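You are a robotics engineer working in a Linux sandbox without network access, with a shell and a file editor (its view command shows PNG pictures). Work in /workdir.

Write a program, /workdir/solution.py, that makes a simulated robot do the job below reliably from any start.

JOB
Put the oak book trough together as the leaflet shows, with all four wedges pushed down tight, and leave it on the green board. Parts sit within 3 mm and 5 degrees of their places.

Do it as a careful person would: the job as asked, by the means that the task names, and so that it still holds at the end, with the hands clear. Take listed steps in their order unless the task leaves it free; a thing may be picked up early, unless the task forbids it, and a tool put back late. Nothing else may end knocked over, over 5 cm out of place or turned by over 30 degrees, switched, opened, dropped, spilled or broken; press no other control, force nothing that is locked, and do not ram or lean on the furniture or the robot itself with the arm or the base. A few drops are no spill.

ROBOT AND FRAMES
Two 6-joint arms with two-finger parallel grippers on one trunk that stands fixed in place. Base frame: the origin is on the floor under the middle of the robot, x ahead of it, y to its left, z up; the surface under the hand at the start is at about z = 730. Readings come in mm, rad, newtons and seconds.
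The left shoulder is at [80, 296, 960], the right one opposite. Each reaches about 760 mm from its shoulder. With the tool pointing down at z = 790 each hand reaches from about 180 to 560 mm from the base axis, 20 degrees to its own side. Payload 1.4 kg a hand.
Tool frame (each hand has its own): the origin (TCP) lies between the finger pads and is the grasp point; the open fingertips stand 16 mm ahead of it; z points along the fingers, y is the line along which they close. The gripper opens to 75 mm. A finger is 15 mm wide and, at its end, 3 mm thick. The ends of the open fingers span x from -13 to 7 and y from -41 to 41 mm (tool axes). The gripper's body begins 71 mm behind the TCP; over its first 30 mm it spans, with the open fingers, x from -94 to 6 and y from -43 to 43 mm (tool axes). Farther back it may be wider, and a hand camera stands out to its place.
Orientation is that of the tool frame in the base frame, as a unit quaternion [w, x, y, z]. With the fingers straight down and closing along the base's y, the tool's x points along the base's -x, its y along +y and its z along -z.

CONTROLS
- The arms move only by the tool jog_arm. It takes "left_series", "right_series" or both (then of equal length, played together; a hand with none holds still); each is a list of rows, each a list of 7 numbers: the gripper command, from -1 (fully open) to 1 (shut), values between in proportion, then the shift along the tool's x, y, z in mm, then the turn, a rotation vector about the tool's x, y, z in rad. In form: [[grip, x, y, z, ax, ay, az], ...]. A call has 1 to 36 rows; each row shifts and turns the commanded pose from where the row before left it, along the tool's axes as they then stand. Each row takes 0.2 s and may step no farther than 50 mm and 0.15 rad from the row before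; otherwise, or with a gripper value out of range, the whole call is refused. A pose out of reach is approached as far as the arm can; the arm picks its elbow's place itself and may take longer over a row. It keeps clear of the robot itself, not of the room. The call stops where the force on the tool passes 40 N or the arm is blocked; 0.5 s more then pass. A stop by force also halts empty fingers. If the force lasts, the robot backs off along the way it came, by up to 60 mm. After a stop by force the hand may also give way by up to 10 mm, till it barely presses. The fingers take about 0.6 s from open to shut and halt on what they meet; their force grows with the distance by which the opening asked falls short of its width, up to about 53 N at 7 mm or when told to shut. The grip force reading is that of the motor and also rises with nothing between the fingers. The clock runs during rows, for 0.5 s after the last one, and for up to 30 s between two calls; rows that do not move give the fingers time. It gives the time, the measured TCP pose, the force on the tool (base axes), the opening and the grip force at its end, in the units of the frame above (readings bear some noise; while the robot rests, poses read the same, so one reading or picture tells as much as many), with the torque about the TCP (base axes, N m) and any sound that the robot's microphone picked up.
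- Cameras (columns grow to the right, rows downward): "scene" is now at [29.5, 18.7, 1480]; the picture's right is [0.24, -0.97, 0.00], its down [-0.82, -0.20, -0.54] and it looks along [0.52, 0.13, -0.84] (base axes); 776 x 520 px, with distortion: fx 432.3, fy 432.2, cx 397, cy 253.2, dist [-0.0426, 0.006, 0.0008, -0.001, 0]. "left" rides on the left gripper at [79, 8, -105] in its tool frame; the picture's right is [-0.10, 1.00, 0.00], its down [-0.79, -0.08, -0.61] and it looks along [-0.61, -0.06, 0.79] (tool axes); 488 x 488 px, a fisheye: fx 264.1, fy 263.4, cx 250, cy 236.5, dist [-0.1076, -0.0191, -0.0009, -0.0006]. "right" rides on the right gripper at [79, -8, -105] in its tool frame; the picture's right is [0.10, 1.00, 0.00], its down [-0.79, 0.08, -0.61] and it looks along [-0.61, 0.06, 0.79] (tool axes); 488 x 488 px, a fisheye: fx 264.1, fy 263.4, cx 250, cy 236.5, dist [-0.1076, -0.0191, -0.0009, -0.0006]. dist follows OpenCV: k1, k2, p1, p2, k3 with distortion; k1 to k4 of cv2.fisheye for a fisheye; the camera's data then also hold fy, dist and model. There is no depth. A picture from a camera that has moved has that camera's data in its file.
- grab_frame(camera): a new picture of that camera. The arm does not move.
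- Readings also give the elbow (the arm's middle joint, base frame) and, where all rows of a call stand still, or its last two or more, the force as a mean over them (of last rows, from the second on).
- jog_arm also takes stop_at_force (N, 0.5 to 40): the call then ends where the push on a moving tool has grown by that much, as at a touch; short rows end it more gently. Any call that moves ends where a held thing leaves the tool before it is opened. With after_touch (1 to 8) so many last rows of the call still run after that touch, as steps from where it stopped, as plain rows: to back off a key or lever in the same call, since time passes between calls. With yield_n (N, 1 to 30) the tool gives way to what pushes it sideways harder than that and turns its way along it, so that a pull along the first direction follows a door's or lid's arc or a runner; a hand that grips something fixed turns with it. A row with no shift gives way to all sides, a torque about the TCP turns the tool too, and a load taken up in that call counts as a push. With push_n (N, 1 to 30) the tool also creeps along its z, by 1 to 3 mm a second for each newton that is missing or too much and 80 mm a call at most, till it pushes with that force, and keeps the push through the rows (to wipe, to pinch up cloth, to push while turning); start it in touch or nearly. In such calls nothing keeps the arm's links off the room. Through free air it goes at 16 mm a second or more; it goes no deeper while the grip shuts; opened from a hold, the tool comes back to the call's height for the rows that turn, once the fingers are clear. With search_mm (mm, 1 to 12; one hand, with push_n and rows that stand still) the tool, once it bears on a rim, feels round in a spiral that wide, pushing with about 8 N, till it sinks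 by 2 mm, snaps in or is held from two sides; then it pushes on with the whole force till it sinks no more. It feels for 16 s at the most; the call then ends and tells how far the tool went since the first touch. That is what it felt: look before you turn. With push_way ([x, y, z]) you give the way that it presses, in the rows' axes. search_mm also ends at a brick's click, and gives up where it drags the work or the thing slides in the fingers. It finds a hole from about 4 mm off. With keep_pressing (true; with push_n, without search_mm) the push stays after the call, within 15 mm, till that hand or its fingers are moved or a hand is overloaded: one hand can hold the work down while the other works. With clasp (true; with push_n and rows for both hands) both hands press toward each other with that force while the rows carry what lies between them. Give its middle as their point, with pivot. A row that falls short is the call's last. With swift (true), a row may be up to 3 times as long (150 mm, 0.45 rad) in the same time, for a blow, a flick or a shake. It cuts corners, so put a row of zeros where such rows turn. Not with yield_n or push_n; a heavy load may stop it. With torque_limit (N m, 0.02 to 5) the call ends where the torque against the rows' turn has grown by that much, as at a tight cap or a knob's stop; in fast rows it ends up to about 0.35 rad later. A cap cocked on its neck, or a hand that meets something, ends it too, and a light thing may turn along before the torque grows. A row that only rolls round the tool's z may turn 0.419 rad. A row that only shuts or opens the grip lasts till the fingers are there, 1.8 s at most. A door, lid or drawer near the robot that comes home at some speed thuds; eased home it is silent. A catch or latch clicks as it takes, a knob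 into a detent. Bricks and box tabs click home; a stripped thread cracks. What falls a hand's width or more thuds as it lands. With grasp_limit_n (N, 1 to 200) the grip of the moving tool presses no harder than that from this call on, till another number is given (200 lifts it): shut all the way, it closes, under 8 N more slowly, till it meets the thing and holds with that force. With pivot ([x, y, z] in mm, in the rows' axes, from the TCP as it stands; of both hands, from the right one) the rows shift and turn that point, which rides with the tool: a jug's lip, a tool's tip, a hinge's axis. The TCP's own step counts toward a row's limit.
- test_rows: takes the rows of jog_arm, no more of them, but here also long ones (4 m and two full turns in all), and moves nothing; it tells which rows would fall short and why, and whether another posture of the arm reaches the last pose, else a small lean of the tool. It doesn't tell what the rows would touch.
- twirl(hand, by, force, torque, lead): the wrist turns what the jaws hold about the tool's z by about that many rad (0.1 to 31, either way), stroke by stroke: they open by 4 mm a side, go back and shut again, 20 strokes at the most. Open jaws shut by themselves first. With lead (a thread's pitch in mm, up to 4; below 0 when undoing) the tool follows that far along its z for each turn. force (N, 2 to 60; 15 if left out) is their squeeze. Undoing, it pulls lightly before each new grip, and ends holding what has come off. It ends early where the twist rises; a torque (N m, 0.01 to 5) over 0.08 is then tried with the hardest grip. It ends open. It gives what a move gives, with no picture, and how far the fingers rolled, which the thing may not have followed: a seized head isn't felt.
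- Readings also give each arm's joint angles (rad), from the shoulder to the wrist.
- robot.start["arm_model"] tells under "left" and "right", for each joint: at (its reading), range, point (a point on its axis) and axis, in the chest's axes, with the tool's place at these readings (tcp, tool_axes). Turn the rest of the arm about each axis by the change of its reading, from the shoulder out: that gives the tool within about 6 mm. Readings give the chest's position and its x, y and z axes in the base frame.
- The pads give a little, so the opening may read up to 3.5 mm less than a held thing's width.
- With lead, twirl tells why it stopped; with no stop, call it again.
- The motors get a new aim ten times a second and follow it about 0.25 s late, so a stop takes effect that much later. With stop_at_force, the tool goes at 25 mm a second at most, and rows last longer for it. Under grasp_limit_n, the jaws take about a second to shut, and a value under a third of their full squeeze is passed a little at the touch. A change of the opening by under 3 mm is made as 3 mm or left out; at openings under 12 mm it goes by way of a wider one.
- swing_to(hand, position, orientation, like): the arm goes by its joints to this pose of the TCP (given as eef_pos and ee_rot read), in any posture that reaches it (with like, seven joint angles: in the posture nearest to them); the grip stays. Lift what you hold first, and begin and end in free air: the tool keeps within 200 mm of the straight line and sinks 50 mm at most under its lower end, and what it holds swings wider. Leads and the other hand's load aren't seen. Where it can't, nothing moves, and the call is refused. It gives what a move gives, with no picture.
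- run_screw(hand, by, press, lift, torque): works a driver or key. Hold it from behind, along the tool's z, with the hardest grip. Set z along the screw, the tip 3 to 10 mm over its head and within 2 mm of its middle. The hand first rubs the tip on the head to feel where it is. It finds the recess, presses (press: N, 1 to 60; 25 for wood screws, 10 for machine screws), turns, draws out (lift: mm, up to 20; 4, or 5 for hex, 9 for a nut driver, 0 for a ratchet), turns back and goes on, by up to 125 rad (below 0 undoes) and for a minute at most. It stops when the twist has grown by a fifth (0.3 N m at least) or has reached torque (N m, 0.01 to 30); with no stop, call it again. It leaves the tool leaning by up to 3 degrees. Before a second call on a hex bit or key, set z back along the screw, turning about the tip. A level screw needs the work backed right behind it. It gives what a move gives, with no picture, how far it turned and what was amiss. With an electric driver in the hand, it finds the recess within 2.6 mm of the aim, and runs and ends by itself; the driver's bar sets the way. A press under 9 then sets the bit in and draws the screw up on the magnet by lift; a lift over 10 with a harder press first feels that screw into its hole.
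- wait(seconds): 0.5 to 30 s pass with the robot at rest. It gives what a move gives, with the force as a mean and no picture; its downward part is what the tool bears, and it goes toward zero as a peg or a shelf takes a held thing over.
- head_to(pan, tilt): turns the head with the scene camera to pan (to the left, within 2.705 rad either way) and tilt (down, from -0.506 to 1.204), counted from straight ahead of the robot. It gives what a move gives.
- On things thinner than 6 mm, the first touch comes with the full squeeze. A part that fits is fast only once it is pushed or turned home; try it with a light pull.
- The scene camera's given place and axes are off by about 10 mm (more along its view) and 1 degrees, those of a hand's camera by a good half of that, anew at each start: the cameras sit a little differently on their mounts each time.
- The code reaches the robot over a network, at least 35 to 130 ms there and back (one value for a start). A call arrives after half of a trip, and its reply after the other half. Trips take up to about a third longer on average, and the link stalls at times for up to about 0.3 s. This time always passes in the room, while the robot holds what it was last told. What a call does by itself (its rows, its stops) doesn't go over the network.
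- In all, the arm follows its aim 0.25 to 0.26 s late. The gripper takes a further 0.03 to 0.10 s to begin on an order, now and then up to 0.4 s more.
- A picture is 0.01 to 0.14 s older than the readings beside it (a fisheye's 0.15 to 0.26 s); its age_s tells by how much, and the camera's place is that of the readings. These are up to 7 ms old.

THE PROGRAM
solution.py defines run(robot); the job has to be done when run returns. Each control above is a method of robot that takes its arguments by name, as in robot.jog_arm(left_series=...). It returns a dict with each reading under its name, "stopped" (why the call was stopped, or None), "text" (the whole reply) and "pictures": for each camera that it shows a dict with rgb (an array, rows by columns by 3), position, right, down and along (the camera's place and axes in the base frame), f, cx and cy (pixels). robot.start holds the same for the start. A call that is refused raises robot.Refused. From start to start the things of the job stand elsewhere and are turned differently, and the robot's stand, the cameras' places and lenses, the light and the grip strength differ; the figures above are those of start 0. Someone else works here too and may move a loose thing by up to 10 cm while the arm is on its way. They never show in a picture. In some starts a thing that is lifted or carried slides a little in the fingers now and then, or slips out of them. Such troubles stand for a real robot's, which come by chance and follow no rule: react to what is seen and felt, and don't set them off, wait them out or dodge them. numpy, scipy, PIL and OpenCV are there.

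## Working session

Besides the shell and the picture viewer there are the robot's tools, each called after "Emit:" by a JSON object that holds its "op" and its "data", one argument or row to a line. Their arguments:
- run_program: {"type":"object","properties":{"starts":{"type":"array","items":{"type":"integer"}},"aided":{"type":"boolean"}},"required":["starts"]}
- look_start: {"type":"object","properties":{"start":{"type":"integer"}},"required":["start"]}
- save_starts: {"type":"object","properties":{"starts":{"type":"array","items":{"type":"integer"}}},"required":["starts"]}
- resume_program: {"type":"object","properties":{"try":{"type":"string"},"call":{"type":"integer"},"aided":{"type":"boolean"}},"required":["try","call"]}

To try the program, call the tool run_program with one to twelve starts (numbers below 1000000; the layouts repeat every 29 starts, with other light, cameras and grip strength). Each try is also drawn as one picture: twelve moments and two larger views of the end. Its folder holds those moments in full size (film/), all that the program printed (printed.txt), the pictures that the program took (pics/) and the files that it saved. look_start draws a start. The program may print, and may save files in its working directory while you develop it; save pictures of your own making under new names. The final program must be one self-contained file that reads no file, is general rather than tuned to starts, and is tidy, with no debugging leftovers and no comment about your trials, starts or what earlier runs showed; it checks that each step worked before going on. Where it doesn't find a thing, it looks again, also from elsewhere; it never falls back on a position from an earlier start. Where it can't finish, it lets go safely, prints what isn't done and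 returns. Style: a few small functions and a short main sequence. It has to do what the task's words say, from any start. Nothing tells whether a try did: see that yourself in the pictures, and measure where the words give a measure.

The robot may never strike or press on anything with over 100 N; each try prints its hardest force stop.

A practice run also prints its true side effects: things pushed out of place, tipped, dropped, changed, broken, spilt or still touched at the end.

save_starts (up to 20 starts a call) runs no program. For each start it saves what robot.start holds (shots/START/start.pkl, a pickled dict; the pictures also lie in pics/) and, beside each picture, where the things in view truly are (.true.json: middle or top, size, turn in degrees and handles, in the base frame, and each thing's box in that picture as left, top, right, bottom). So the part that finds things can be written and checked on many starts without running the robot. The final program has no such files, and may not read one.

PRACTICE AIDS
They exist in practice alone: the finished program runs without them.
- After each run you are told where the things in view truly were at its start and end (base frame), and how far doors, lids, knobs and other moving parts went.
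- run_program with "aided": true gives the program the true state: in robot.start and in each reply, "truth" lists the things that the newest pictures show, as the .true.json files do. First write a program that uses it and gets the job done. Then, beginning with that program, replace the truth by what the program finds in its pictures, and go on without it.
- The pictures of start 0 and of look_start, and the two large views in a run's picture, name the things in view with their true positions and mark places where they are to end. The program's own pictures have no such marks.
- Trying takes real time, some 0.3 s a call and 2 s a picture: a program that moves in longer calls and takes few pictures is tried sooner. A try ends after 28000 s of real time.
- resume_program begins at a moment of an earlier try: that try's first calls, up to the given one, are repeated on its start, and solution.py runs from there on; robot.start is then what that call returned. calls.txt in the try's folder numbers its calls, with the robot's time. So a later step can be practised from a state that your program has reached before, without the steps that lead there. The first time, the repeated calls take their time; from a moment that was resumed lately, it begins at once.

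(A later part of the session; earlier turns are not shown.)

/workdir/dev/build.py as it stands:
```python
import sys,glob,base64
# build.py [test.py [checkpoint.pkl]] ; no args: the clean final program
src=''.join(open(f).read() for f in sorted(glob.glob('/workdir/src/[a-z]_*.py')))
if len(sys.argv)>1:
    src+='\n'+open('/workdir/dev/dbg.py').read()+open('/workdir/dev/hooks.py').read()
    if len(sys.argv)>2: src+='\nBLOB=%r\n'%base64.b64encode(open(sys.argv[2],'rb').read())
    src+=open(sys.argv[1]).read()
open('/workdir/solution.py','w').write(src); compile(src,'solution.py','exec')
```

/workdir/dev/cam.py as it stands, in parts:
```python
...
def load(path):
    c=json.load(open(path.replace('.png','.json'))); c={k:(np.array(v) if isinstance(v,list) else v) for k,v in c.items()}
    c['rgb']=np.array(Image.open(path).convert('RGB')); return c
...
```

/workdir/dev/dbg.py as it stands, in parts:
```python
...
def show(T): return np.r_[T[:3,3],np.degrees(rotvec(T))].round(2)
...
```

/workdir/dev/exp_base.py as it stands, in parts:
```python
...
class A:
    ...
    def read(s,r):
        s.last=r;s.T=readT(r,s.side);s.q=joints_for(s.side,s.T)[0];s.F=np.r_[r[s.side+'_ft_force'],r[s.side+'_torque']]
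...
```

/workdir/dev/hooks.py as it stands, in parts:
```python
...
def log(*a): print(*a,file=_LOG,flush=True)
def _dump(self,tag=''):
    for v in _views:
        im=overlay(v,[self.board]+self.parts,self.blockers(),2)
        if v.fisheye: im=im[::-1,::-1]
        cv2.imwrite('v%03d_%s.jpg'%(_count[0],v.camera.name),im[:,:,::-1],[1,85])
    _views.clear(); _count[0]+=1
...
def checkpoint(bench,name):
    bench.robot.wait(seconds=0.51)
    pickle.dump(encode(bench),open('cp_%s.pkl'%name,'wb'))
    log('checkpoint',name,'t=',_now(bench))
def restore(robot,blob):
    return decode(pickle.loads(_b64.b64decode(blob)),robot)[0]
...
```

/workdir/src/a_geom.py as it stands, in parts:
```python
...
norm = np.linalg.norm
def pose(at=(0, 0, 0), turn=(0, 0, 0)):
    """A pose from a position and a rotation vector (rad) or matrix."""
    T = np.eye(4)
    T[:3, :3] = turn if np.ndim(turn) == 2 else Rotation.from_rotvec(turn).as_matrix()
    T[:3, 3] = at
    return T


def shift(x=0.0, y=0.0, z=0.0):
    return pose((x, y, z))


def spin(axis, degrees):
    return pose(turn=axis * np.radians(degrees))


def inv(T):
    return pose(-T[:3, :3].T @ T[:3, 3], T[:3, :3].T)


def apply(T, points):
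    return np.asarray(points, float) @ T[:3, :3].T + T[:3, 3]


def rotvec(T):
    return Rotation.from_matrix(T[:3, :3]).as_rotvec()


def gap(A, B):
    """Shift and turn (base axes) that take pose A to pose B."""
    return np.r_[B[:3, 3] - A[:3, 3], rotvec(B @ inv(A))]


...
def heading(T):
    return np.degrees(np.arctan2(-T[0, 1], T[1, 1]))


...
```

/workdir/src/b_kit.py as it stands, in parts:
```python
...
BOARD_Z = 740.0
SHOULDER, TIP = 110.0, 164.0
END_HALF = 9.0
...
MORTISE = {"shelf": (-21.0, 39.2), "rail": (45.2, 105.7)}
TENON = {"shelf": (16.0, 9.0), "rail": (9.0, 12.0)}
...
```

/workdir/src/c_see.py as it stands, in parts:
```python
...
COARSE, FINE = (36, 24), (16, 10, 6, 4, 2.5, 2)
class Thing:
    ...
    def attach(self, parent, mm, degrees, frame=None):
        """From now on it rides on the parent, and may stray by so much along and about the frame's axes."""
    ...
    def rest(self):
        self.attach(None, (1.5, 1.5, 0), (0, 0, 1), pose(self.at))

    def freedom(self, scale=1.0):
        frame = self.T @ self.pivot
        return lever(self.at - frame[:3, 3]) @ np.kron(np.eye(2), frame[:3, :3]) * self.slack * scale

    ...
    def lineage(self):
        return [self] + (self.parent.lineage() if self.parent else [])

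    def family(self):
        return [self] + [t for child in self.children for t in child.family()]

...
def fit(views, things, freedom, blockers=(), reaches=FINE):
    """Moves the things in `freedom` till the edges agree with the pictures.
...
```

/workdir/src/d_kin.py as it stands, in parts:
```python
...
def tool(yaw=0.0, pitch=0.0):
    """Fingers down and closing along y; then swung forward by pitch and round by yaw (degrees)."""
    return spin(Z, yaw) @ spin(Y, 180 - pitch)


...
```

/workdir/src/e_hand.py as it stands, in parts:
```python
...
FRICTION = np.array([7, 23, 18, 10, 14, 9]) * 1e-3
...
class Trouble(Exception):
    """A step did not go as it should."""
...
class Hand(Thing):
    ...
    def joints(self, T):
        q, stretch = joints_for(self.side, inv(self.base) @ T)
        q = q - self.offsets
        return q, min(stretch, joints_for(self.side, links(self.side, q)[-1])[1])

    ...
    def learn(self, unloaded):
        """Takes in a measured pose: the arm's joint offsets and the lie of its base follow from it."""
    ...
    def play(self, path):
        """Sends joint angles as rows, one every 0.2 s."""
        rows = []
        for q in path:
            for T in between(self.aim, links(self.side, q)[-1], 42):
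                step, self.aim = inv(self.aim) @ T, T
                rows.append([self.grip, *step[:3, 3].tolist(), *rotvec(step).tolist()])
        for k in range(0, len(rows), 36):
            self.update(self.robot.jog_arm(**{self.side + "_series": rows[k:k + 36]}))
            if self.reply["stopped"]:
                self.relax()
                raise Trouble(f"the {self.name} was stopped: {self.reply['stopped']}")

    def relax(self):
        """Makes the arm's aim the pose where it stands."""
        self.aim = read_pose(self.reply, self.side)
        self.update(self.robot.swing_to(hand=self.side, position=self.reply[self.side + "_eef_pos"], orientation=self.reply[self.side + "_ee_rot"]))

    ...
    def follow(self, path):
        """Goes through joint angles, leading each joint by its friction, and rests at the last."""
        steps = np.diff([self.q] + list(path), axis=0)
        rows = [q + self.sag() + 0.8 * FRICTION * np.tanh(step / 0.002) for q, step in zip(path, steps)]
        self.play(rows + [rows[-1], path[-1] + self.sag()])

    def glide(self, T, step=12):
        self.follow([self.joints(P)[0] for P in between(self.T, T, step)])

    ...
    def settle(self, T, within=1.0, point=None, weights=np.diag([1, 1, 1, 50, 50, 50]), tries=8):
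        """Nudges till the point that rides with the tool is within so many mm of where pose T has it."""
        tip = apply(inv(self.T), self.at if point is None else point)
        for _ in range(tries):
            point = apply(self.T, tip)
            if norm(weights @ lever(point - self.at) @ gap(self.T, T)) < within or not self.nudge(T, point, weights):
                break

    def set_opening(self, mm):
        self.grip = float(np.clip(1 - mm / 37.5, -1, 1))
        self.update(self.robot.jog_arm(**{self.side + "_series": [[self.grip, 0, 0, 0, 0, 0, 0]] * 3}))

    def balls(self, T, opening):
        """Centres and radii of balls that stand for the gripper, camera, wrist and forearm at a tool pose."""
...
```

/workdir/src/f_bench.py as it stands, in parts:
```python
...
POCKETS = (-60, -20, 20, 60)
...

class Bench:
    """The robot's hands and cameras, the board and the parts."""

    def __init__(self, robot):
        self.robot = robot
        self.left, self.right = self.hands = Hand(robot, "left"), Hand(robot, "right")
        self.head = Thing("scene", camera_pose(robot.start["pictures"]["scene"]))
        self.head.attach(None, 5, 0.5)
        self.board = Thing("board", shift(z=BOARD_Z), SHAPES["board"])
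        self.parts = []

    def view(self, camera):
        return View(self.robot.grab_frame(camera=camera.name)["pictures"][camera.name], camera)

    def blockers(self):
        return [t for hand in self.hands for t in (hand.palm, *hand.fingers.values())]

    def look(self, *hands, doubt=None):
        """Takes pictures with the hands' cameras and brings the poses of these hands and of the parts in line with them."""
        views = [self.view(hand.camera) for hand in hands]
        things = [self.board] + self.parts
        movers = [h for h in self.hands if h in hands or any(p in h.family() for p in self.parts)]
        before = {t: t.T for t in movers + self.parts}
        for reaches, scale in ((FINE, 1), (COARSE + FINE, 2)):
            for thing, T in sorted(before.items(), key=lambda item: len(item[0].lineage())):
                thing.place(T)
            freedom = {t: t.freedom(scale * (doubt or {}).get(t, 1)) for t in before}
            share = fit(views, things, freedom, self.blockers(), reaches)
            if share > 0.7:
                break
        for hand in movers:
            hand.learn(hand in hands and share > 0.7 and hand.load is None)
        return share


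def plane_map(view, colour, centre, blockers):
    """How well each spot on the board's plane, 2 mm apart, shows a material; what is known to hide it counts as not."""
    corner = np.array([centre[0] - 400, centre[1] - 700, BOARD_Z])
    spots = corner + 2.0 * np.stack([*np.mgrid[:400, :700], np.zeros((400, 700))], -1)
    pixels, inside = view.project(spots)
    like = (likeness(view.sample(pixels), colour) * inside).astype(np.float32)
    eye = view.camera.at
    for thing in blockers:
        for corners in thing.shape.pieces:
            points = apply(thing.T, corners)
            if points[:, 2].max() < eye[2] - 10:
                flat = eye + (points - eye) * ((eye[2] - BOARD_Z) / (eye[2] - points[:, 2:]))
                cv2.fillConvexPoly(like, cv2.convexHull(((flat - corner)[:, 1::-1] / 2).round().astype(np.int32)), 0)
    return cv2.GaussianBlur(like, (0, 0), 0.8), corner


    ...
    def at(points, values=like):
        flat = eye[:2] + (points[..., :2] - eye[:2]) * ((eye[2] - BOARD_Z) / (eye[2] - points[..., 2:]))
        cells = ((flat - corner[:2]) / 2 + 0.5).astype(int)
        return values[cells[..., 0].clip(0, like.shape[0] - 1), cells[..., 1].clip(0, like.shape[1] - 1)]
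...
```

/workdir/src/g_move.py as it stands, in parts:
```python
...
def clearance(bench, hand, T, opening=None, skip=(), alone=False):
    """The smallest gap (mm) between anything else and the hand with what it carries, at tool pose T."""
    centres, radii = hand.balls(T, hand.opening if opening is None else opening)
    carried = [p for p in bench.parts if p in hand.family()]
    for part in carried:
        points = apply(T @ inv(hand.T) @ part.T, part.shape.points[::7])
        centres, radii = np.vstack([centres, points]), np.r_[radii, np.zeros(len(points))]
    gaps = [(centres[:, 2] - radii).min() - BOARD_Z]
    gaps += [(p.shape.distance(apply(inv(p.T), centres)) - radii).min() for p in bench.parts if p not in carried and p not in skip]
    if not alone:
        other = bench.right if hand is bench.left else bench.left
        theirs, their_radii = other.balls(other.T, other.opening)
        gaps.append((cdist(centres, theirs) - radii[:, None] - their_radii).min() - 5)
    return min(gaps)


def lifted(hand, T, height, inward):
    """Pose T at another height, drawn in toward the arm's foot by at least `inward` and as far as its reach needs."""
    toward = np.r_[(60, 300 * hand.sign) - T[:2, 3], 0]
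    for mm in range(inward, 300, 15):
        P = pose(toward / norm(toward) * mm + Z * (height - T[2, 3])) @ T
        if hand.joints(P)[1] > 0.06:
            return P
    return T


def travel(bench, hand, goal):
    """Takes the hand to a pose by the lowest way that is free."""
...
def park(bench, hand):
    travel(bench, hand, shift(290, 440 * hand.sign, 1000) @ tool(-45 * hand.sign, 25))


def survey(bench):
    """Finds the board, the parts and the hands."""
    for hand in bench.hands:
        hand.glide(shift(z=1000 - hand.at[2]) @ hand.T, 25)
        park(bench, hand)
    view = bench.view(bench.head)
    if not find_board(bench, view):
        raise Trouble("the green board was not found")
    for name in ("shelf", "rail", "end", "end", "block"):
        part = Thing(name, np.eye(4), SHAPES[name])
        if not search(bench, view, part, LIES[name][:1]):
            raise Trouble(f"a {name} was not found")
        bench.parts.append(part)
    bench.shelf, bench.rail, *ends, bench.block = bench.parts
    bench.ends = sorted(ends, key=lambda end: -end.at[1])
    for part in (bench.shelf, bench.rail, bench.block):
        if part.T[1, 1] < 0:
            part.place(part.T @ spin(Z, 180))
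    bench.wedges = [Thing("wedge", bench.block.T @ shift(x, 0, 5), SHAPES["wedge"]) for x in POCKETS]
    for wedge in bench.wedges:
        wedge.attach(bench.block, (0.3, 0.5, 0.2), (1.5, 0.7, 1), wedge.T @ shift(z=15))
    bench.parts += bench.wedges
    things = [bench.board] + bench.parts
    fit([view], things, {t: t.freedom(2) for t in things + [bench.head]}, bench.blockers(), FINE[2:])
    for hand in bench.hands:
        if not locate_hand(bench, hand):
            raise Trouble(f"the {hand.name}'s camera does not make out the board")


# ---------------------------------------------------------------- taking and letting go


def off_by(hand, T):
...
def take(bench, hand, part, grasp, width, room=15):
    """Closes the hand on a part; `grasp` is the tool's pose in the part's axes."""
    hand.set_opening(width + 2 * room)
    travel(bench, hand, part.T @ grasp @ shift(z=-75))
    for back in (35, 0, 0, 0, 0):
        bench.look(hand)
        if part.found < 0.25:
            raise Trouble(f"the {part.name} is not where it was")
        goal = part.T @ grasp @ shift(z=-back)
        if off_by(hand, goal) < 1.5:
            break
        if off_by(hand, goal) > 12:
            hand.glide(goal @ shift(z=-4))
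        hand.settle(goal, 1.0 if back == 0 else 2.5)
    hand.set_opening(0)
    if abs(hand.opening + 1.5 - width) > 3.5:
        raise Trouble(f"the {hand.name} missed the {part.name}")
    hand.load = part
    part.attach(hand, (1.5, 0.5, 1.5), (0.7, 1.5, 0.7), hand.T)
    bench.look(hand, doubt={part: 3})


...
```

```bash
cd /workdir; python3 - <<'EOF'
s=open('src/f_bench.py').read()
old=s[s.index('    def look(self'):s.index('def plane_map')]
new='''    def relink(self):
        """Hangs each part on what bears it: a hand, a part that it is joined to, or the board."""
        loads = {hand.load: hand for hand in self.hands if hand.load}
        for part in self.parts:
            part.attach(None, 0, 0)
        hung = list(loads)
        for root in list(loads) + self.parts:
            if root in loads:
                root.attach(loads[root], (1.5, 0.4, 1.5), (0.7, 1.5, 0.7), loads[root].T)
            elif root in hung:
                continue
            else:
                root.rest()
                hung.append(root)
            chain = [root]
            for near in chain:
                for part, (host, seat) in self.joints.items():
                    far = {part: host, host: part}.get(near)
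                    if far and far not in hung:
                        far.attach(near, *PLAY[part.name], host.T @ seat)
                        hung.append(far)
                        chain.append(far)

    def look(self, *hands):
        """Takes pictures with the hands' cameras and brings the poses of these hands and of the parts in line with them."""
        views = [self.view(hand.camera) for hand in hands]
        movers = [h for h in self.hands if h in hands or h.load]
        free = sorted(movers + self.parts, key=lambda t: len(t.lineage()))

        def explain(start, scale=1, reaches=FINE, stray=None):
            for thing, (T, *_) in start.items():
                thing.place(T)
            if stray:
                others = [p for p in self.parts if p not in stray.family()]
                fit(views, [p for p in self.parts if p not in others], {stray: stray.freedom(8)}, others + self.blockers(), COARSE + FINE)
            share = fit(views, [self.board] + self.parts, {t: t.freedom(scale) for t in free}, self.blockers(), reaches)
            return share, {t: (t.T, t.found, t.in_view) for t in free}
        before = {t: (t.T,) for t in free}
        share, best = explain(before)
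        if share < 0.85:
            share, best = max((share, best), explain(before, 2.5, COARSE + FINE), key=lambda r: r[0])
        for part in free:
            if best[part][2] > 30 and best[part][1] < 0.85:
                other_share, other = explain(best, 1, FINE[2:], part)
                if other[part][1] > best[part][1] + 0.05 and other_share > share and other[part][2] > 0.7 * best[part][2]:
                    share, best = other_share, other
        for thing, (T, thing.found, thing.in_view) in best.items():
            thing.place(T)
        for hand in movers:
            hand.learn(hand in hands and share > 0.8 and not hand.load)
        return share


'''
s=s.replace(old,new)
s=s.replace("        self.parts = []\n","        self.parts, self.joints = [], {}\n")
s=s.replace('''

class Bench:''','''PLAY = {"shelf": ((0.2, 1, 0.2), (0.7, 0.3, 0.7)), "rail": ((0.2, 1, 0.2), (0.7, 0.3, 0.7)),
        "end": ((0.2, 1, 0.2), (0.7, 0.2, 0.7)), "wedge": ((0.3, 0.5, 1), (1.5, 0.7, 1))}


class Bench:''')
open('src/f_bench.py','w').write(s)

s=open('src/g_move.py').read()
s=s[:s.index("\n\n# ---------------------------------------------------------------- taking and letting go")]
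s=s.replace('''    for wedge in bench.wedges:
        wedge.attach(bench.block, (0.3, 0.5, 0.2), (1.5, 0.7, 1), wedge.T @ shift(z=15))
    bench.parts += bench.wedges
''','''    bench.joints = {wedge: (bench.block, shift(x, 0, 20)) for wedge, x in zip(bench.wedges, POCKETS)}
    bench.parts += bench.wedges
    bench.relink()
''')
s=s.replace('''    centres, radii = hand.balls(T, hand.opening if opening is None else opening)
''','''    centres, radii = hand.balls(T, hand.opening if opening is None else opening)
''')
s=s.replace("gaps = [(centres[:, 2] - radii).min() - BOARD_Z]","gaps = [(centres[:, 2] - np.where(radii > 0, radii, -10)).min() - BOARD_Z]")
s=s.replace('''def lifted(''','''def ease(bench, hand, poses, opening=None, skip=()):
    """1 where the hand has ample reach and room at all these poses; below 0 where it cannot be."""
    reach = min(hand.joints(T)[1] for T in poses) / 0.3
    return reach if reach < 0 else min(1, reach, *(clearance(bench, hand, T, opening, skip, True) / 12 for T in poses))


def choose(options, rate):
    """The first of the options that rates 1, else the best one; and its rating."""
    best = None, -np.inf
    for option in options:
        rating = rate(option)
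        if rating > best[1] + 0.02:
            best = option, rating
        if rating >= 0.98:
            break
    return best


def lifted(''')
open('src/g_move.py','w').write(s)

s=open('src/e_hand.py').read()
s=s.replace('''            if self.reply["stopped"]:
                self.relax()
                raise Trouble(f"the {self.name} was stopped: {self.reply['stopped']}")''','''            why = self.reply["stopped"]
            if why:
                self.relax()
                raise Trouble(f"the {self.name} was stopped: {why}")''')
open('src/e_hand.py','w').write(s)
EOF
cat > src/h_grip.py <<'EOF'


# ---------------------------------------------------------------- taking, carrying and letting go

WIDTH = {"shelf": 58, "rail": 18, "end": 18, "block": 44, "wedge": 7.6}
ROOM = {"shelf": 8.5, "rail": 11, "end": 14, "block": 12, "wedge": 7}


def grasps(hand, part):
    """Tool poses, in the part's axes, in which the hand can hold it."""
    if part.name == "end":
        return [shift(-18, 0, 98) @ tool(0, pitch) for pitch in (35, 20, 50)]
    if part.name == "block":
        return [shift(-55, 0, 24) @ tool(0, pitch) for pitch in (30, 15, 45)]
    steep = (30, 40, 15) if part.name == "shelf" else (40, 25, 10)
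    return [shift(0, hand.sign * y, 9) @ tool(-90 * hand.sign, pitch) for y in (25, 50) for pitch in steep]


def best_grasp(bench, hand, part, options):
    opening = WIDTH[part.name] + 2 * ROOM[part.name]
    return choose(options, lambda grasp: ease(bench, hand, [part.T @ grasp, part.T @ grasp @ shift(z=-50)], opening, [part]))


def off_by(hand, T):
    miss = gap(hand.T, T)
    return norm(np.r_[miss[:3], 50 * miss[3:]])


def take(bench, hand, part, grasp):
    """Closes the hand on a part; `grasp` is the tool's pose in the part's axes."""
    hand.set_opening(WIDTH[part.name] + 2 * ROOM[part.name])
    travel(bench, hand, part.T @ grasp @ shift(z=-65))
    for back in (25, 0, 0, 0, 0):
        bench.look(hand)
        if part.found < 0.5:
            raise Trouble(f"the {part.name} is not where it was")
        goal = part.T @ grasp @ shift(z=-back)
        if off_by(hand, goal) < (1.5 if part.name == "wedge" else 2.5):
            break
        if off_by(hand, goal) > 12:
            hand.glide(goal @ shift(z=-3))
        hand.settle(goal, 3 if back else 1 if part.name == "wedge" else 1.5)
    hand.set_opening(0)
    if abs(hand.opening + 1 - WIDTH[part.name]) > 3:
        raise Trouble(f"the {hand.name} missed the {part.name}")
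    hand.load = part
    bench.relink()


def carry_to(hand, T):
    """The tool pose that brings the hand's load to pose T."""
    return T @ inv(hand.load.T) @ hand.T


def lift(bench, hand, mm):
    hand.glide(shift(z=mm) @ hand.T, 8)
    bench.look(hand)
    if hand.load.found < 0.5:
        raise Trouble(f"the {hand.load.name} did not come along")


def release(bench, hand):
    """Opens the hand and draws it back."""
    part, hand.load = hand.load, None
    hand.follow([hand.q])
    hand.set_opening(WIDTH[part.name] + 2 * ROOM[part.name])
    bench.relink()
    hand.glide(hand.T @ shift(z=-45))
    bench.look(hand)


def corners_of(bench, part, T):
    """The corners of a part and of what hangs on it, were it at pose T."""
    return np.vstack([apply(T @ inv(part.T) @ p.T, p.shape.corners) for p in part.family() if p in bench.parts])


def resting(bench, part, T):
    """Pose T, tipped about its x axis till a bar that sticks out of it touches the board too."""
    if bench.shelf not in part.family()[1:]:
        return T
    edge = T @ shift(y=-END_HALF)
    _, y, z = apply(inv(edge), corners_of(bench, part, T)).T
    return edge @ pose(turn=X * np.min(z[y < -100] / -y[y < -100])) @ inv(edge) @ T


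def spots(bench, part, yaws=(0, 10, 20, -10)):
    """Places on the board for a part, the nearest first."""
    places = [bench.board.T @ shift(x, y) @ spin(Z, yaw) for x in range(-90, 91, 15) for y in range(-340, 261, 20) for yaw in yaws]
    places.sort(key=lambda T: norm(T[:2, 3] - part.at[:2]) + 3 * abs(heading(inv(bench.board.T) @ T)))
    return [T for T in places if (np.abs(apply(inv(bench.board.T), corners_of(bench, part, T))[:, :2]) < (162, 375)).all()]


def put_down(bench, hand, T):
    """Stands the load on the board and lets go."""
    part = hand.load
    travel(bench, hand, shift(z=8) @ carry_to(hand, T))
    bench.look(hand)
    hand.glide(shift(z=3) @ carry_to(hand, resting(bench, part, T)), 5)
    bench.look(hand)
    hand.glide(shift(z=-1.5) @ carry_to(hand, resting(bench, part, T)), 5)
    bench.look(hand)
    release(bench, hand)


def fetch(bench, hand, part):
    """Takes a part; the other hand first brings it nearer where this one cannot reach it."""
    grasp, rating = best_grasp(bench, hand, part, grasps(hand, part))
    if rating < 0.4:
        helper = bench.left if hand is bench.right else bench.right
        take(bench, helper, part, best_grasp(bench, helper, part, grasps(helper, part))[0])
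        height = shift(z=part.at[2] - BOARD_Z)
        lift(bench, helper, 10)
        spot, _ = choose([T @ height for T in spots(bench, part, [0])], lambda T: min(
            ease(bench, helper, [carry_to(helper, T)], helper.opening + 17), 1.5 * max(ease(bench, hand, [T @ g], 75, [part]) for g in grasps(hand, part))))
        put_down(bench, helper, spot)
        park(bench, helper)
        grasp, rating = best_grasp(bench, hand, part, grasps(hand, part))
    take(bench, hand, part, grasp)
EOF
cat > src/i_join.py <<'EOF'


# ---------------------------------------------------------------- tenons into mortises

ENTRY = TIP - SHOULDER


def seat_of(kind):
    """Where a bar sits, in the axes of the left end."""
    return shift(MORTISE[kind][0], -SHOULDER - END_HALF, MORTISE[kind][1])


def slot_of(kind, side):
    """Where the tip of a tight wedge sits, in the bar's axes."""
    return shift(0, side * 135.35, TENON[kind][1] - 45)


def misfit(part, target, point):
    """How far a point of the part is from where the target pose has it, and its turn, in the target's axes."""
    off = inv(target) @ part.T
    return np.r_[apply(off, point) - point, np.degrees(rotvec(off))]


def slide_on(bench, part, target, nose):
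    """The right hand slides its load along y till it is home; `target` gives that pose, `nose` is the point that enters first."""
    left, right = bench.hands

    def goal(short):
        return carry_to(right, target() @ shift(y=-short))
    short = ENTRY + 4
    for _ in range(14):
        bench.look(left, right)
        x, y, z, *turn = misfit(part, target(), nose)
        if y > 4 - ENTRY:
            break
        lined_up = max(abs(x), abs(z)) < 0.9 and norm(turn) < 1.3
        short = ENTRY - 8 if lined_up and short > ENTRY and y > -ENTRY - 7 else ENTRY + 3
        right.settle(goal(short), 0.6, apply(part.T, nose), tries=6 if short > ENTRY else 3)
    else:
        raise Trouble(f"the {part.name} does not enter")
    for short in (24, 0, -5, -8, -10):
        right.glide(goal(short), 5)
        bench.look(left, right)
        if misfit(part, target(), nose)[1] > -0.8:
            return
    raise Trouble(f"the {part.name} does not go home")


def join(bench, part):
    """Puts the shelf, the rail or the right end onto what the left hand holds by the left end."""
    (left, right), end = bench.hands, bench.ends[0]
    fetch(bench, right, part)
    lift(bench, right, 25 if part.name != "end" else 8)
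    seat = seat_of(part.name) if part.name != "end" else shift(y=-2 * (SHOULDER + END_HALF))
    fetch(bench, left, end)

    def approach(site):
        return [carry_to(right, site @ seat @ shift(y=-short)) for short in (0, ENTRY + 16 + max(0, site[1, 3] - end.at[1]))]
    ours = [p for p in bench.parts if p in end.family() or p is part]
    site, _ = choose([T @ shift(z=z) for z in (4, 28) for T in spots(bench, end, (0, -10))], lambda T: min(
        ease(bench, right, approach(T), skip=ours), ease(bench, left, [carry_to(left, T)], skip=ours)))
    travel(bench, right, approach(site)[1])
    lift(bench, left, 8)
    travel(bench, left, carry_to(left, site))
    bench.look(left, right)
    left.settle(carry_to(left, site), 2.5)
    host, seat = (end, seat) if part.name != "end" else (bench.shelf, inv(seat_of("shelf")) @ seat)
    nose = (0, TIP, 0) if part.name != "end" else (12, END_HALF, 72)
    right.glide(carry_to(right, host.T @ seat @ shift(y=-ENTRY - 10)))
    slide_on(bench, part, lambda: host.T @ seat, nose)
    bench.joints[part] = host, seat @ shift(y=SHOULDER + END_HALF if part.name != "end" else 0)
    release(bench, right)


# ---------------------------------------------------------------- wedges

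LOW_GRASP = shift(0, -7, 42.5) @ tool(-90, -45)
HEAD_GRASP = shift(0, 8, 65) @ tool(-90, 66)


def wedge_poses(bar, T, side, grasp):
    """Tool poses at the start and end of a wedge's way into a bar that lies at pose T."""
    return [T @ slot_of(bar.name, side) @ shift(z=up) @ grasp for up in (0, 60)]


def lay_by(bench, bar):
    """The left hand stands the work down where it can get at the bar's left slot."""
    left, end = bench.left, bench.ends[0]

    def rate(T):
        T = resting(bench, end, T)
        reach = min(left.joints(P)[1] for P in wedge_poses(bar, T @ inv(end.T) @ bar.T, 1, HEAD_GRASP))
        return reach / 0.3 if reach < 0 else min(reach / 0.3, ease(bench, left, [carry_to(left, T)]))
    put_down(bench, left, choose(spots(bench, end), rate)[0])


def draw_wedge(bench, wedge, grasp):
    take(bench, bench.right, wedge, grasp)
    del bench.joints[wedge]
    bench.relink()
    lift(bench, bench.right, 50)


def hand_over(bench, giver, taker, grasp):
    wedge = giver.load
    places = [bench.board.T @ shift(x, y, z) @ spin(Z, yaw) for z in (70, 110, 160) for yaw in (0, 20, -20)
              for x in (-40, 0, -80, 40) for y in (-100, -60, -140, -20, -180, 20, 60)]
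    place, _ = choose(places, lambda T: min(ease(bench, giver, [carry_to(giver, T)]) / 1,
                                            ease(bench, taker, [T @ grasp, T @ grasp @ shift(z=-65)], 22, [wedge])))
    travel(bench, giver, carry_to(giver, place))
    bench.look(giver)
    take(bench, taker, wedge, grasp)
    release(bench, giver)
EOF
cat > /tmp/t3.py <<'EOF'
def run(robot):
    b=Bench(robot); L,R=b.hands
    survey(b); _dump(b)
    join(b,b.shelf); checkpoint(b,'joined')
    draw_wedge(b,b.wedges[0],LOW_GRASP); checkpoint(b,'drawn')
    lay_by(b,b.shelf); checkpoint(b,'laid')
    hand_over(b,R,L,HEAD_GRASP); checkpoint(b,'handed')
EOF
cat >> dev/hooks.py <<'EOF'
def _wrap(name):
    f=globals()[name]
    def g(*a,**k):
        log(name,*[x.name if isinstance(x,Thing) else x for x in a if isinstance(x,(Thing,int,float,str))]); return f(*a,**k)
    globals()[name]=g
for _n in ('take','lift','release','put_down','join','slide_on','hand_over','lay_by','set_wedge','drive','recover','park','enter'):
    if _n in globals(): _wrap(_n)
_choose=choose
def choose(o,r):
    t=_time.process_time(); x=_choose(o,r); log('  choose',show(x[0]) if np.shape(x[0])==(4,4) else '','%.2f (%.1fs)'%(x[1],_time.process_time()-t)); return x
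_misfit=misfit
def misfit(*a):
    m=_misfit(*a); log('    misfit',m); return m
EOF
python3 dev/build.py /tmp/t3.py
```

```text
(no output)
```

Emit:
{"op": "run_program", "data": {
  "starts": [4],
  "aided": true
}}

```text
start 4: the program crashed; ended at 155 s after 145 calls; force stops 0; side effects: trough shelf is still touched; trough end0 is still touched; picture: runs/017_start4/film.png
truly, at the start (base frame, mm): green board top [444.0, -24.0, 740.0], turned -90.0 degrees; trough shelf middle [479.0, -24.0, 749.0], turned -90.0 degrees; trough rail middle [339.0, -24.0, 762.0], turned -90.0 degrees; trough end middle [475.0, 221.0, 808.0], turned -90.0 degrees; dark wedge middle [384.0, -359.0, 777.0], turned -90.0 degrees; dark wedge middle [424.0, -359.0, 777.0], turned -90.0 degrees; trough end middle [474.0, -269.0, 808.0], turned -90.0 degrees; dark wedge middle [464.0, -359.0, 777.0], turned -90.0 degrees; dark wedge middle [504.0, -359.0, 777.0], turned -90.0 degrees; wedge block middle [444.0, -359.0, 755.0], turned -90.0 degrees; split spindle middle [564.0, -635.0, 812.0], turned -90.0 degrees; turned knob middle [575.0, -712.0, 923.0], turned -90.0 degrees; split spindle middle [616.0, -635.0, 812.0], turned 10.0 degrees; spindle middle [575.0, -760.0, 826.0], turned -90.0 degrees; spindle block middle [590.0, -635.0, 741.0], turned -90.0 degrees; top rail middle [575.0, -830.0, 896.0], turned -90.0 degrees
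truly, at the end (base frame, mm): green board top [444.0, -24.0, 740.0], turned -90.0 degrees; trough shelf middle [455.0, 57.0, 778.0], turned -89.0 degrees; trough rail middle [339.0, -24.0, 762.0], turned -90.0 degrees; trough end middle [475.0, 219.0, 809.0], turned -90.0 degrees; book trough parts board middle [444.0, -24.0, 735.0], turned -90.0 degrees; book trough leaflet middle [749.0, 7.0, 863.0], turned -85.0 degrees
Traceback (most recent call last):
  File "solution.py", line 1178, in run
    join(b,b.shelf); checkpoint(b,'joined')
    ~~~~^^^^^^^^^^^
  File "solution.py", line 1165, in g
    log(name,*[x.name if isinstance(x,Thing) else x for x in a if isinstance(x,(Thing,int,float,str))]); return f(*a,**k)
                                                                                                                ~^^^^^^^^
  File "solution.py", line 1041, in join
    slide_on(bench, part, lambda: host.T @ seat, nose)
    ~~~~~~~~^^^^^^^^^^^^^^^^^^^^^^^^^^^^^^^^^^^^^^^^^^
  File "solution.py", line 1165, in g
    log(name,*[x.name if isinstance(x,Thing) else x for x in a if isinstance(x,(Thing,int,float,str))]); return f(*a,**k)
                                                                                                                ~^^^^^^^^
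  File "solution.py", line 1011, in slide_on
    raise Trouble(f"the {part.name} does not enter")
<run_path>.Trouble: the shelf does not enter
```

```bash
cd /workdir; cat runs/017_start4/log.txt
```

```text
park left hand
park right hand
join shelf
  choose [   0.    -25.      9.   -104.09  104.09   37.89] 0.94 (0.0s)
take right hand shelf
  look 1 t=36 (0.2s) 0.93 r[ 14.  -10.6   1.9  -2.   -0.5  -0.2] s0.93/251 r0.91/137 e0.91/138
  look 2 t=39 (0.3s) 0.96 r[ 1.5 -2.7  0.4  0.1  0.   0.1] s0.99/238 r0.95/113 e0.91/151
  look 3 t=43 (0.3s) 0.97 r[ 2.  -0.4  0.1 -0.1  0.3  0.1] s0.96/218 r0.97/103 e0.96/130
lift right hand 25
  look 4 t=47 (0.2s) 0.96 r[ 1.9  1.9 -1.3 -0.1  0.9  0.6] s0.96/211 r0.98/124 e0.91/103
  choose [-18.   0.  98.   0. 145.   0.] 1.00 (0.0s)
take left hand end
  look 5 t=54 (0.5s) 0.88 l[ 2.6 -9.8 -1.1 -1.  -1.3 -0.1] s0.99/143 e0.72/199
  look 6 t=58 (0.2s) 0.96 l[-3.  -2.3  2.7  0.   0.3  0.2] s1.00/135 e0.90/189
  look 7 t=62 (0.2s) 0.99 l[-1.1 -1.6 -0.2  0.1 -0.  -0. ] s0.99/135 e0.99/199
  choose [474.83 212.54 744.     0.     0.    -0.41] 1.00 (0.0s)
lift left hand 8
  look 8 t=66 (0.2s) 0.99 l[0.7 0.8 0.2 0.1 0.3 0.2] s1.00/173 e0.98/157
  look 9 t=68 (0.4s) 0.98 l[-3.8  1.5  0.6 -0.1 -0.5 -0.1] r[-5.   0.1  0.7 -0.  -1.2 -0.3] s0.98/385 r0.94/135 e0.99/230
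slide_on shelf
  look 10 t=72 (0.4s) 0.97 l[-0.2 -1.7 -0.3 -0.1 -0.1 -0.4] r[ 1.1 -0.7  1.3 -0.1 -0.  -0.1] s0.97/400 r0.89/144 e0.98/227
    misfit [ -2.45 -69.37 -10.55  -1.31   1.13  -0.04]
  look 11 t=78 (0.4s) 0.97 l[-0.1  0.4 -0.4 -0.1  0.1 -0.2] r[-0.8 -0.  -1.4  0.1  0.1  0. ] s0.98/409 r0.92/142 e0.97/224
    misfit [ -5.99 -61.77 -11.39  -0.59   0.95  -0.2 ]
  look 12 t=85 (0.4s) 0.96 l[-0.1 -0.4 -0.1  0.   0.1  0.1] r[-0.1 -0.6  0.6 -0.1  0.  -0.1] s0.97/400 r0.92/142 e0.93/222
    misfit [ -1.21 -58.84  -1.73  -0.1    0.54  -0.36]
  look 13 t=92 (0.4s) 0.96 l[-0.1  0.2 -0.4 -0.   0.  -0. ] r[ 0.3  0.4  0.6 -0.1  0.  -0.1] s0.97/397 r0.93/143 e0.95/224
    misfit [ -0.45 -58.58  -1.64   0.1   -0.04  -0.4 ]
  look 14 t=98 (0.4s) 0.97 l[-0.3  0.1 -0.3 -0.   0.  -0. ] r[ 0.5 -1.6 -0.4  0.1 -0.  -0. ] s0.97/415 r0.91/140 e0.99/225
    misfit [  3.39 -60.66  -4.54  -0.64  -0.    -1.18]
  look 15 t=105 (0.5s) 0.96 l[-0.2 -0.1 -0.2  0.   0.   0. ] r[-1.2  1.6  0.5 -0.1  0.   0.1] s0.96/396 r0.91/143 e0.94/234
    misfit [ -0.77 -56.13   0.    -0.16  -0.31  -0.28]
  look 16 t=109 (0.4s) 0.96 l[ 0.1  3.7  0.1  0.7 -0.   0.6] r[ 0.8 -1.8 -0.4 -0.1 -0.1 -0.1] s0.96/392 r0.93/139 e0.96/227
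    misfit [  1.32 -53.91  -1.8   -0.45  -0.02  -0.93]
  look 17 t=115 (0.4s) 0.97 l[ 0.1 -0.6 -0.  -0.2 -0.  -0.1] r[-0.8  1.1  0.2  0.1 -0.   0.1] s0.97/400 r0.93/142 e0.97/219
    misfit [ -2.9  -56.59  -0.97   0.09   0.25   0.19]
  look 18 t=122 (0.5s) 0.96 l[-0.2 -0.5  0.1 -0.1 -0.  -0. ] r[ 0.4 -1.1  0.   0.1  0.1 -0.1] s0.97/395 r0.92/140 e0.95/222
    misfit [ -0.44 -58.32  -0.98   0.21   0.48  -0.04]
  look 19 t=128 (0.4s) 0.96 l[ 0.  -0.5  0.1 -0.   0.   0. ] r[-0.9  1.1 -0.3 -0.1 -0.1  0.1] s0.98/396 r0.89/142 e0.95/221
    misfit [ -1.49 -56.89  -2.65  -0.22   0.43  -0.04]
  look 20 t=134 (0.5s) 0.95 l[ 0.2 -0.  -0.  -0.1  0.  -0.2] r[-0.1  0.6  0.2 -0.   0.  -0.1] s0.94/397 r0.94/140 e0.93/235
    misfit [  0.38 -56.45   0.34   0.18  -0.25  -0.09]
  look 21 t=138 (0.5s) 0.96 l[ 0.2  3.3 -0.1  0.6 -0.1  0.3] r[-0.2 -0.3  0.   0.1  0.1  0.1] s0.96/398 r0.92/141 e0.96/222
    misfit [ -0.31 -52.21  -0.5   -0.29   0.51  -0.43]
  look 22 t=145 (0.4s) 0.96 l[ 0.2 -1.   0.  -0.2  0.  -0.1] r[ 0.5 -0.4  0.  -0.  -0.  -0.1] s0.97/398 r0.91/139 e0.96/221
    misfit [  0.73 -56.5   -1.47  -0.22   0.11   0.17]
  look 23 t=151 (0.4s) 0.97 l[-0.1 -0.4  0.  -0.1  0.  -0.1] r[-0.1 -0.1  0.1  0.  -0.1 -0.1] s0.97/398 r0.94/138 e0.97/222
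    misfit [  0.8  -57.32  -0.47  -0.46  -0.06   0.13]
```

```bash
cd /workdir; cat > dev/jl.py <<'EOF'
import sys,numpy as np
np.set_printoptions(precision=1,suppress=True,linewidth=200,floatmode='fixed')
d,side,t0,t1=sys.argv[1],sys.argv[2],float(sys.argv[3]),float(sys.argv[4]); prev=None
for l in open(d+'/joints.txt'):
    r=l.split()
    if r[0]!=side: continue
    v=np.array(r[1:],float)
    if t0<=v[0]<=t1 and prev is not None:
        f=lambda a:' '.join('%6.1f'%x for x in a)
        print('%6.1f'%v[0],'moved',f((v[7:13]-prev[7:13])*1e3),'| e',f((v[1:7]-v[7:13])*1e3),'| F',f(v[13:16]),'| %.1f'%v[19])
    prev=v
print('q',prev[7:13].round(2).tolist())
EOF
python3 dev/jl.py runs/017_start4 right 62 125
```

```text
  65.0 moved  136.3  -61.6   56.4  -83.8   53.1  151.8 | e   -0.9  -18.4  -13.3  -16.5   -5.6    5.4 | F    0.6   -0.7   -3.3 | 57.5
  71.8 moved    1.7   20.6  -58.0   26.2   -0.1   14.6 | e    2.0   -2.2  -13.9  -10.2  -13.8   -1.1 | F   -5.1   -2.1   -1.2 | 57.5
  73.3 moved   18.4    1.5  -18.2    1.1    2.0   13.8 | e   -1.1    0.7   -1.6  -16.3   -5.9    1.2 | F    0.3   -0.1   -1.4 | 57.5
  74.2 moved   -0.0   -1.0    2.7  -11.3    0.4    9.1 | e    1.0   -1.6   -3.1   -6.8   -1.9   -1.2 | F    1.7    0.9   -0.8 | 57.5
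  75.2 moved   -0.8   -0.4    8.0   -4.8    0.4   -0.3 | e    1.8   -3.5   -8.4   -6.1   -1.9    0.1 | F    2.6    1.5   -1.4 | 57.5
  76.2 moved    0.3   -0.1    9.3  -11.6    0.1    1.1 | e    0.6   -5.7   -9.6   -7.3   -4.3   -1.4 | F    2.7    1.2   -1.3 | 57.5
  77.2 moved    0.8   -0.3   13.7  -12.4   -0.6    3.7 | e    0.2   -9.4  -14.0   -6.6   -5.4   -0.1 | F    4.3    2.4   -2.7 | 57.5
  78.3 moved    0.2   -1.5    2.1   -1.7    2.7    2.8 | e    0.8  -10.5  -17.2   -2.2   -6.9   -3.1 | F    3.2    0.9   -2.7 | 57.5
  80.2 moved   -1.3  -12.9  -20.6    8.0   -1.9   -1.5 | e    2.3   -0.8    1.2  -11.8   -4.7    1.3 | F    3.3    1.4   -0.9 | 57.5
  81.2 moved    0.4   11.8    1.8    4.3    1.4   -1.3 | e    0.6   -8.8   -4.0  -12.1   -9.2    1.1 | F    2.2    1.2   -0.9 | 57.5
  82.1 moved   -0.4   -4.5   -0.8    0.2   -2.2    3.5 | e    1.4   -6.3   -1.4  -14.1   -7.4   -2.0 | F    2.3    1.4   -2.0 | 57.5
  83.1 moved   -0.4    0.1    0.7   -0.6   -0.2   -0.4 | e    1.4   -5.4   -3.0  -13.2   -9.3   -0.2 | F    0.9   -0.1   -1.4 | 57.5
  84.1 moved   -1.1    0.7   -0.2    0.2   -3.2   -1.9 | e    2.0   -6.0   -2.0  -14.6   -7.8    1.3 | F    1.1    0.4   -1.5 | 57.5
  85.0 moved    0.6   -0.3    1.1   -3.4    0.2    1.4 | e    0.4   -5.1   -3.3  -11.5   -9.8   -2.0 | F    3.1    2.1   -1.4 | 57.5
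  86.5 moved    0.8    0.0    1.6   -4.1    1.6   -8.0 | e    0.1   -5.4   -3.9  -10.4   -8.6   -0.2 | F    1.6    0.3   -2.0 | 57.5
  87.5 moved    0.0    1.0   -1.5    1.9   -1.7    1.6 | e    0.9   -6.4   -0.7  -15.0   -7.3    2.2 | F    1.2    1.0   -1.4 | 57.5
  88.5 moved    1.1    0.2    3.1  -10.8    1.4    1.6 | e   -0.1   -5.5   -5.3   -3.7   -8.4   -1.6 | F    2.5    1.1   -1.1 | 57.5
  89.5 moved   -1.9   -0.3    1.0    9.7   -2.8   -1.4 | e    2.9   -5.0  -10.7   -6.0   -4.2    3.1 | F    1.4    1.0   -0.6 | 57.5
  90.4 moved   -0.3   -0.6    4.1   -8.8    1.5    2.5 | e    1.3   -4.7   -8.1  -11.4   -8.5   -1.1 | F    3.6    1.2   -1.7 | 57.5
  91.7 moved   -0.2   -0.2    1.8   -5.9   -1.0    0.0 | e    1.2   -5.1   -5.8  -10.5   -9.8    3.4 | F   -0.3    0.1   -1.3 | 57.5
  93.4 moved   -0.0    0.9   -2.0    3.5   -1.0    1.0 | e    1.0   -6.2   -2.1  -13.8   -9.7    1.8 | F   -0.4   -0.2   -1.2 | 57.5
  94.3 moved    1.6    0.0    0.3   -1.4    0.1    0.4 | e   -0.6   -5.4   -4.3  -10.4  -10.1    0.8 | F    0.8    0.0   -1.3 | 57.5
  95.3 moved   -0.2    0.1   -1.2    1.2   -0.1   -0.2 | e    1.2   -5.5   -7.3   -5.5   -6.9    0.3 | F    1.2   -0.1   -1.8 | 57.5
  96.3 moved    0.8   -0.4    1.6   -2.1    0.6   -5.2 | e    0.2   -4.9   -6.3   -9.7   -7.6    2.5 | F    2.1    1.9   -1.8 | 57.5
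  97.3 moved    2.1    0.1   -2.0    1.7   -1.1   14.8 | e   -1.1   -5.5   -6.9   -6.0   -5.9   -8.8 | F   -1.4    0.6   -2.0 | 57.5
  98.2 moved    1.2    0.4   -2.4    2.7   22.2    0.3 | e   -0.2  -10.1   -2.8   -7.0  -22.4   -7.4 | F    0.1   -0.8   -0.7 | 57.5
  99.8 moved   -1.1    0.3    1.4   -1.5  -15.4  -13.3 | e    2.0   -7.0   -6.6   -9.2  -13.1    0.2 | F    0.3   -0.2   -2.1 | 57.5
 101.0 moved    5.9    0.4    0.0    3.9    2.2    3.8 | e   -1.9   -7.1  -10.5   -8.3  -12.0   -2.9 | F    1.6    1.4   -2.5 | 57.5
 101.9 moved    0.3   -0.9   -8.5   -3.5    0.2   -3.2 | e   -2.2   -5.8   -6.5   -0.9  -10.0   -1.9 | F   -0.8   -0.7   -0.4 | 57.5
 103.0 moved   -2.9    0.3   -0.4    9.1    0.1    3.4 | e   -0.5   -7.0   -6.1   -8.0   -9.9   -3.4 | F   -0.5   -0.4   -0.7 | 57.5
 104.0 moved   -0.3    0.3   -1.8    3.3    0.1   -7.1 | e   -0.6   -7.0   -4.8  -12.0   -9.9    0.8 | F   -1.5   -0.6   -1.9 | 57.5
 105.0 moved   -0.7   -0.3    2.2   -6.9    0.3    3.9 | e   -0.2   -6.5   -8.7   -2.7  -10.0   -4.5 | F   -0.3    0.4   -0.9 | 57.5
 106.6 moved   10.3   26.3  -36.8    9.3   -5.2    9.2 | e    4.0  -11.3   -1.9  -13.9   -4.6    4.7 | F    4.1    1.2   -0.9 | 57.5
 107.6 moved   -0.9   -0.2    0.9   -1.1    0.3    2.2 | e    3.6   -7.5   -6.5  -11.1  -10.1    0.8 | F    1.0    1.1   -1.4 | 57.5
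 108.6 moved    1.2    0.1    1.0   -2.6   -0.4    4.9 | e    4.0   -7.8   -6.6  -10.3   -9.4   -3.5 | F    3.0    2.2   -1.3 | 57.5
 110.3 moved  -11.4    0.5   -0.5   14.2  -11.9  -21.8 | e    3.0   -8.2   -5.1  -11.1  -14.0   -0.7 | F    3.5    0.9   -1.7 | 57.5
 111.3 moved    0.4   -0.4    1.4    0.7   -1.3   -5.9 | e    2.1   -7.3   -7.0  -12.8  -13.3    2.2 | F    3.1    2.0   -1.9 | 57.5
 112.3 moved   -1.5   -0.9    3.7   -6.0   -1.2    6.0 | e    4.0   -6.9   -9.3   -9.0  -11.6   -2.7 | F   -0.4    0.9   -1.8 | 57.5
 113.2 moved    0.9    0.4   -0.8    1.6   -0.0   -7.2 | e    1.6   -8.2   -4.8  -14.6  -13.9    3.8 | F   -1.1    0.0   -1.6 | 57.5
 114.2 moved   -1.1    1.0   -2.1    2.4   -2.6    5.4 | e    3.6   -8.7   -3.5  -17.0  -10.1   -0.3 | F   -0.7   -0.4   -2.1 | 57.5
 115.2 moved   -0.5    0.2    0.3   -0.5   -1.9   -6.1 | e    3.0   -7.9   -5.9  -13.5  -10.1    4.2 | F   -0.2   -0.9   -0.4 | 57.5
 116.7 moved   -4.3    0.8   -2.3    3.1    0.4   -1.9 | e    3.7   -8.6   -3.2  -15.1  -10.2    4.8 | F    1.8    2.0   -1.4 | 57.5
 117.7 moved    0.4   -0.4    0.8   -0.7    0.2    0.4 | e    2.3   -7.3   -6.4  -11.5  -11.4    1.9 | F   -0.3   -1.2   -1.4 | 57.5
 118.6 moved    0.1   -0.0    0.4    0.5   -0.7   -3.0 | e    2.6   -7.7   -6.0  -13.6   -9.1    3.5 | F   -3.0   -1.5   -1.5 | 57.5
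 119.6 moved   -0.5   -0.7    1.7   -3.4    0.2    9.5 | e    3.3   -7.1   -7.2  -10.4  -10.0   -3.6 | F    2.9    2.0   -2.0 | 57.5
 120.6 moved    1.0    0.7   -1.7    2.2    0.0   -7.1 | e    1.8   -8.4   -3.9  -14.5   -9.8    0.7 | F    1.3    0.2   -1.1 | 57.5
 121.5 moved    0.7   -0.8    2.2   -2.7    1.1    3.9 | e    2.1   -6.9   -7.7   -9.8  -10.9   -0.0 | F    1.1    0.9   -1.9 | 57.5
 123.2 moved   -0.2   -0.1    0.7   -0.8   -1.0   -4.4 | e    3.0   -7.6   -6.3  -12.0   -8.8   -1.5 | F    1.8    0.1   -2.1 | 57.5
 124.2 moved   -0.6   -0.3    0.9   -0.3   -0.3   -0.6 | e    3.3   -7.4   -6.5  -12.0   -9.5    1.0 | F   -1.3    0.3   -1.9 | 57.5
q [0.6, 0.79, 1.57, 0.23, 0.96, -0.84]
```

```bash
cd /workdir; cat > dev/res.py <<'EOF'
import sys,pickle,subprocess
# res.py RUN LOOKNO|cpname test.py : builds a solution that resumes; prints the call number
run,what,test=sys.argv[1:4]; import glob,re
d=glob.glob('/workdir/runs/%03d_*'%int(run))[0]
log=open(d+'/log.txt').read()
if what.isdigit():
    state=pickle.load(open(d+'/k%03d.pkl'%int(what),'rb'))[0]
else: state=pickle.load(open(d+'/cp_%s.pkl'%what,'rb'))
pickle.dump(state,open('/tmp/state.pkl','wb'))
t=max(o['reply']['time_s'] for n,o in state[0] if n=='Hand')
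calls=[l.split() for l in open(d+'/calls.txt')]
c=[x for x in calls if abs(float(x[1])-t)<0.051 and x[3]!='grab_frame']
subprocess.run(['python3','/workdir/dev/build.py',test,'/tmp/state.pkl'])
print(d.split('/')[-1],'call',c)
EOF
cat > /tmp/t4.py <<'EOF'
def run(robot):
    b=restore(robot,BLOB); L,R=b.hands
    R.glide(shift(0,-25,20)@R.T)
    rng=np.random.default_rng(0); q0=R.q.copy()
    s=np.sign(R.joints(shift(y=10)@R.T)[0]-R.joints(R.T)[0]); log('s',s)
    for name,extra,n in (('a',.010,1),('b',.010,3),('c',.025,1),('d',.025,3)):
        E=[];M=[]
        for k in range(7):
            q=q0+s*FRICTION+rng.normal(0,.003,6); back=q-s*(2*FRICTION+extra)
            R.play([back]*2+list(np.linspace(back,q,n+1)[1:])+[q]); E.append(q-R.q)
            if k==0: R.play([back]*2); M=R.q; R.play([q]*2); M=R.q-M
        E=np.array(E)*1e3; log(name,'excursion',(M*1e3).round(1),'mean',E[1:].mean(0).round(1),'std',E[1:].std(0).round(2))
        q1=R.q
        for k in range(3):
            q=q+s*.004; R.play([q]*2); log('   step 4:',((R.q-q1)*1e3).round(1)); q1=R.q
EOF
python3 dev/res.py 17 10 /tmp/t4.py
```

```text
017_start4 call [['42', '71.8', 's', 'jog_arm']]
```

Emit:
{"op": "resume_program", "data": {
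  "try": "017_start4",
  "call": 42,
  "aided": true
}}

```text
start 4: the program ran to its end; ended at 137 s after 49 calls; force stops 0; side effects: trough shelf is still touched; trough end0 is still touched; picture: runs/018_start4/film.png
truly, at the start (base frame, mm): green board top [444.0, -24.0, 740.0], turned -90.0 degrees; trough shelf middle [479.0, -24.0, 749.0], turned -90.0 degrees; trough rail middle [339.0, -24.0, 762.0], turned -90.0 degrees; trough end middle [475.0, 221.0, 808.0], turned -90.0 degrees; dark wedge middle [384.0, -359.0, 777.0], turned -90.0 degrees; dark wedge middle [424.0, -359.0, 777.0], turned -90.0 degrees; trough end middle [474.0, -269.0, 808.0], turned -90.0 degrees; dark wedge middle [464.0, -359.0, 777.0], turned -90.0 degrees; dark wedge middle [504.0, -359.0, 777.0], turned -90.0 degrees; wedge block middle [444.0, -359.0, 755.0], turned -90.0 degrees; split spindle middle [564.0, -635.0, 812.0], turned -90.0 degrees; turned knob middle [575.0, -712.0, 923.0], turned -90.0 degrees; split spindle middle [616.0, -635.0, 812.0], turned 10.0 degrees; spindle middle [575.0, -760.0, 826.0], turned -90.0 degrees; spindle block middle [590.0, -635.0, 741.0], turned -90.0 degrees; top rail middle [575.0, -830.0, 896.0], turned -90.0 degrees
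truly, at the end (base frame, mm): green board top [444.0, -24.0, 740.0], turned -90.0 degrees; trough shelf middle [441.0, -7.0, 771.0], turned -92.0 degrees; trough rail middle [339.0, -24.0, 762.0], turned -90.0 degrees; trough end middle [474.0, 215.0, 809.0], turned -90.0 degrees; dark wedge middle [384.0, -359.0, 777.0], turned -90.0 degrees; dark wedge middle [424.0, -359.0, 777.0], turned -90.0 degrees; trough end middle [474.0, -269.0, 808.0], turned -90.0 degrees; book trough parts board middle [444.0, -24.0, 735.0], turned -90.0 degrees; book trough leaflet middle [749.0, 7.0, 863.0], turned -85.0 degrees; wedge block middle [444.0, -359.0, 755.0], turned -90.0 degrees
```

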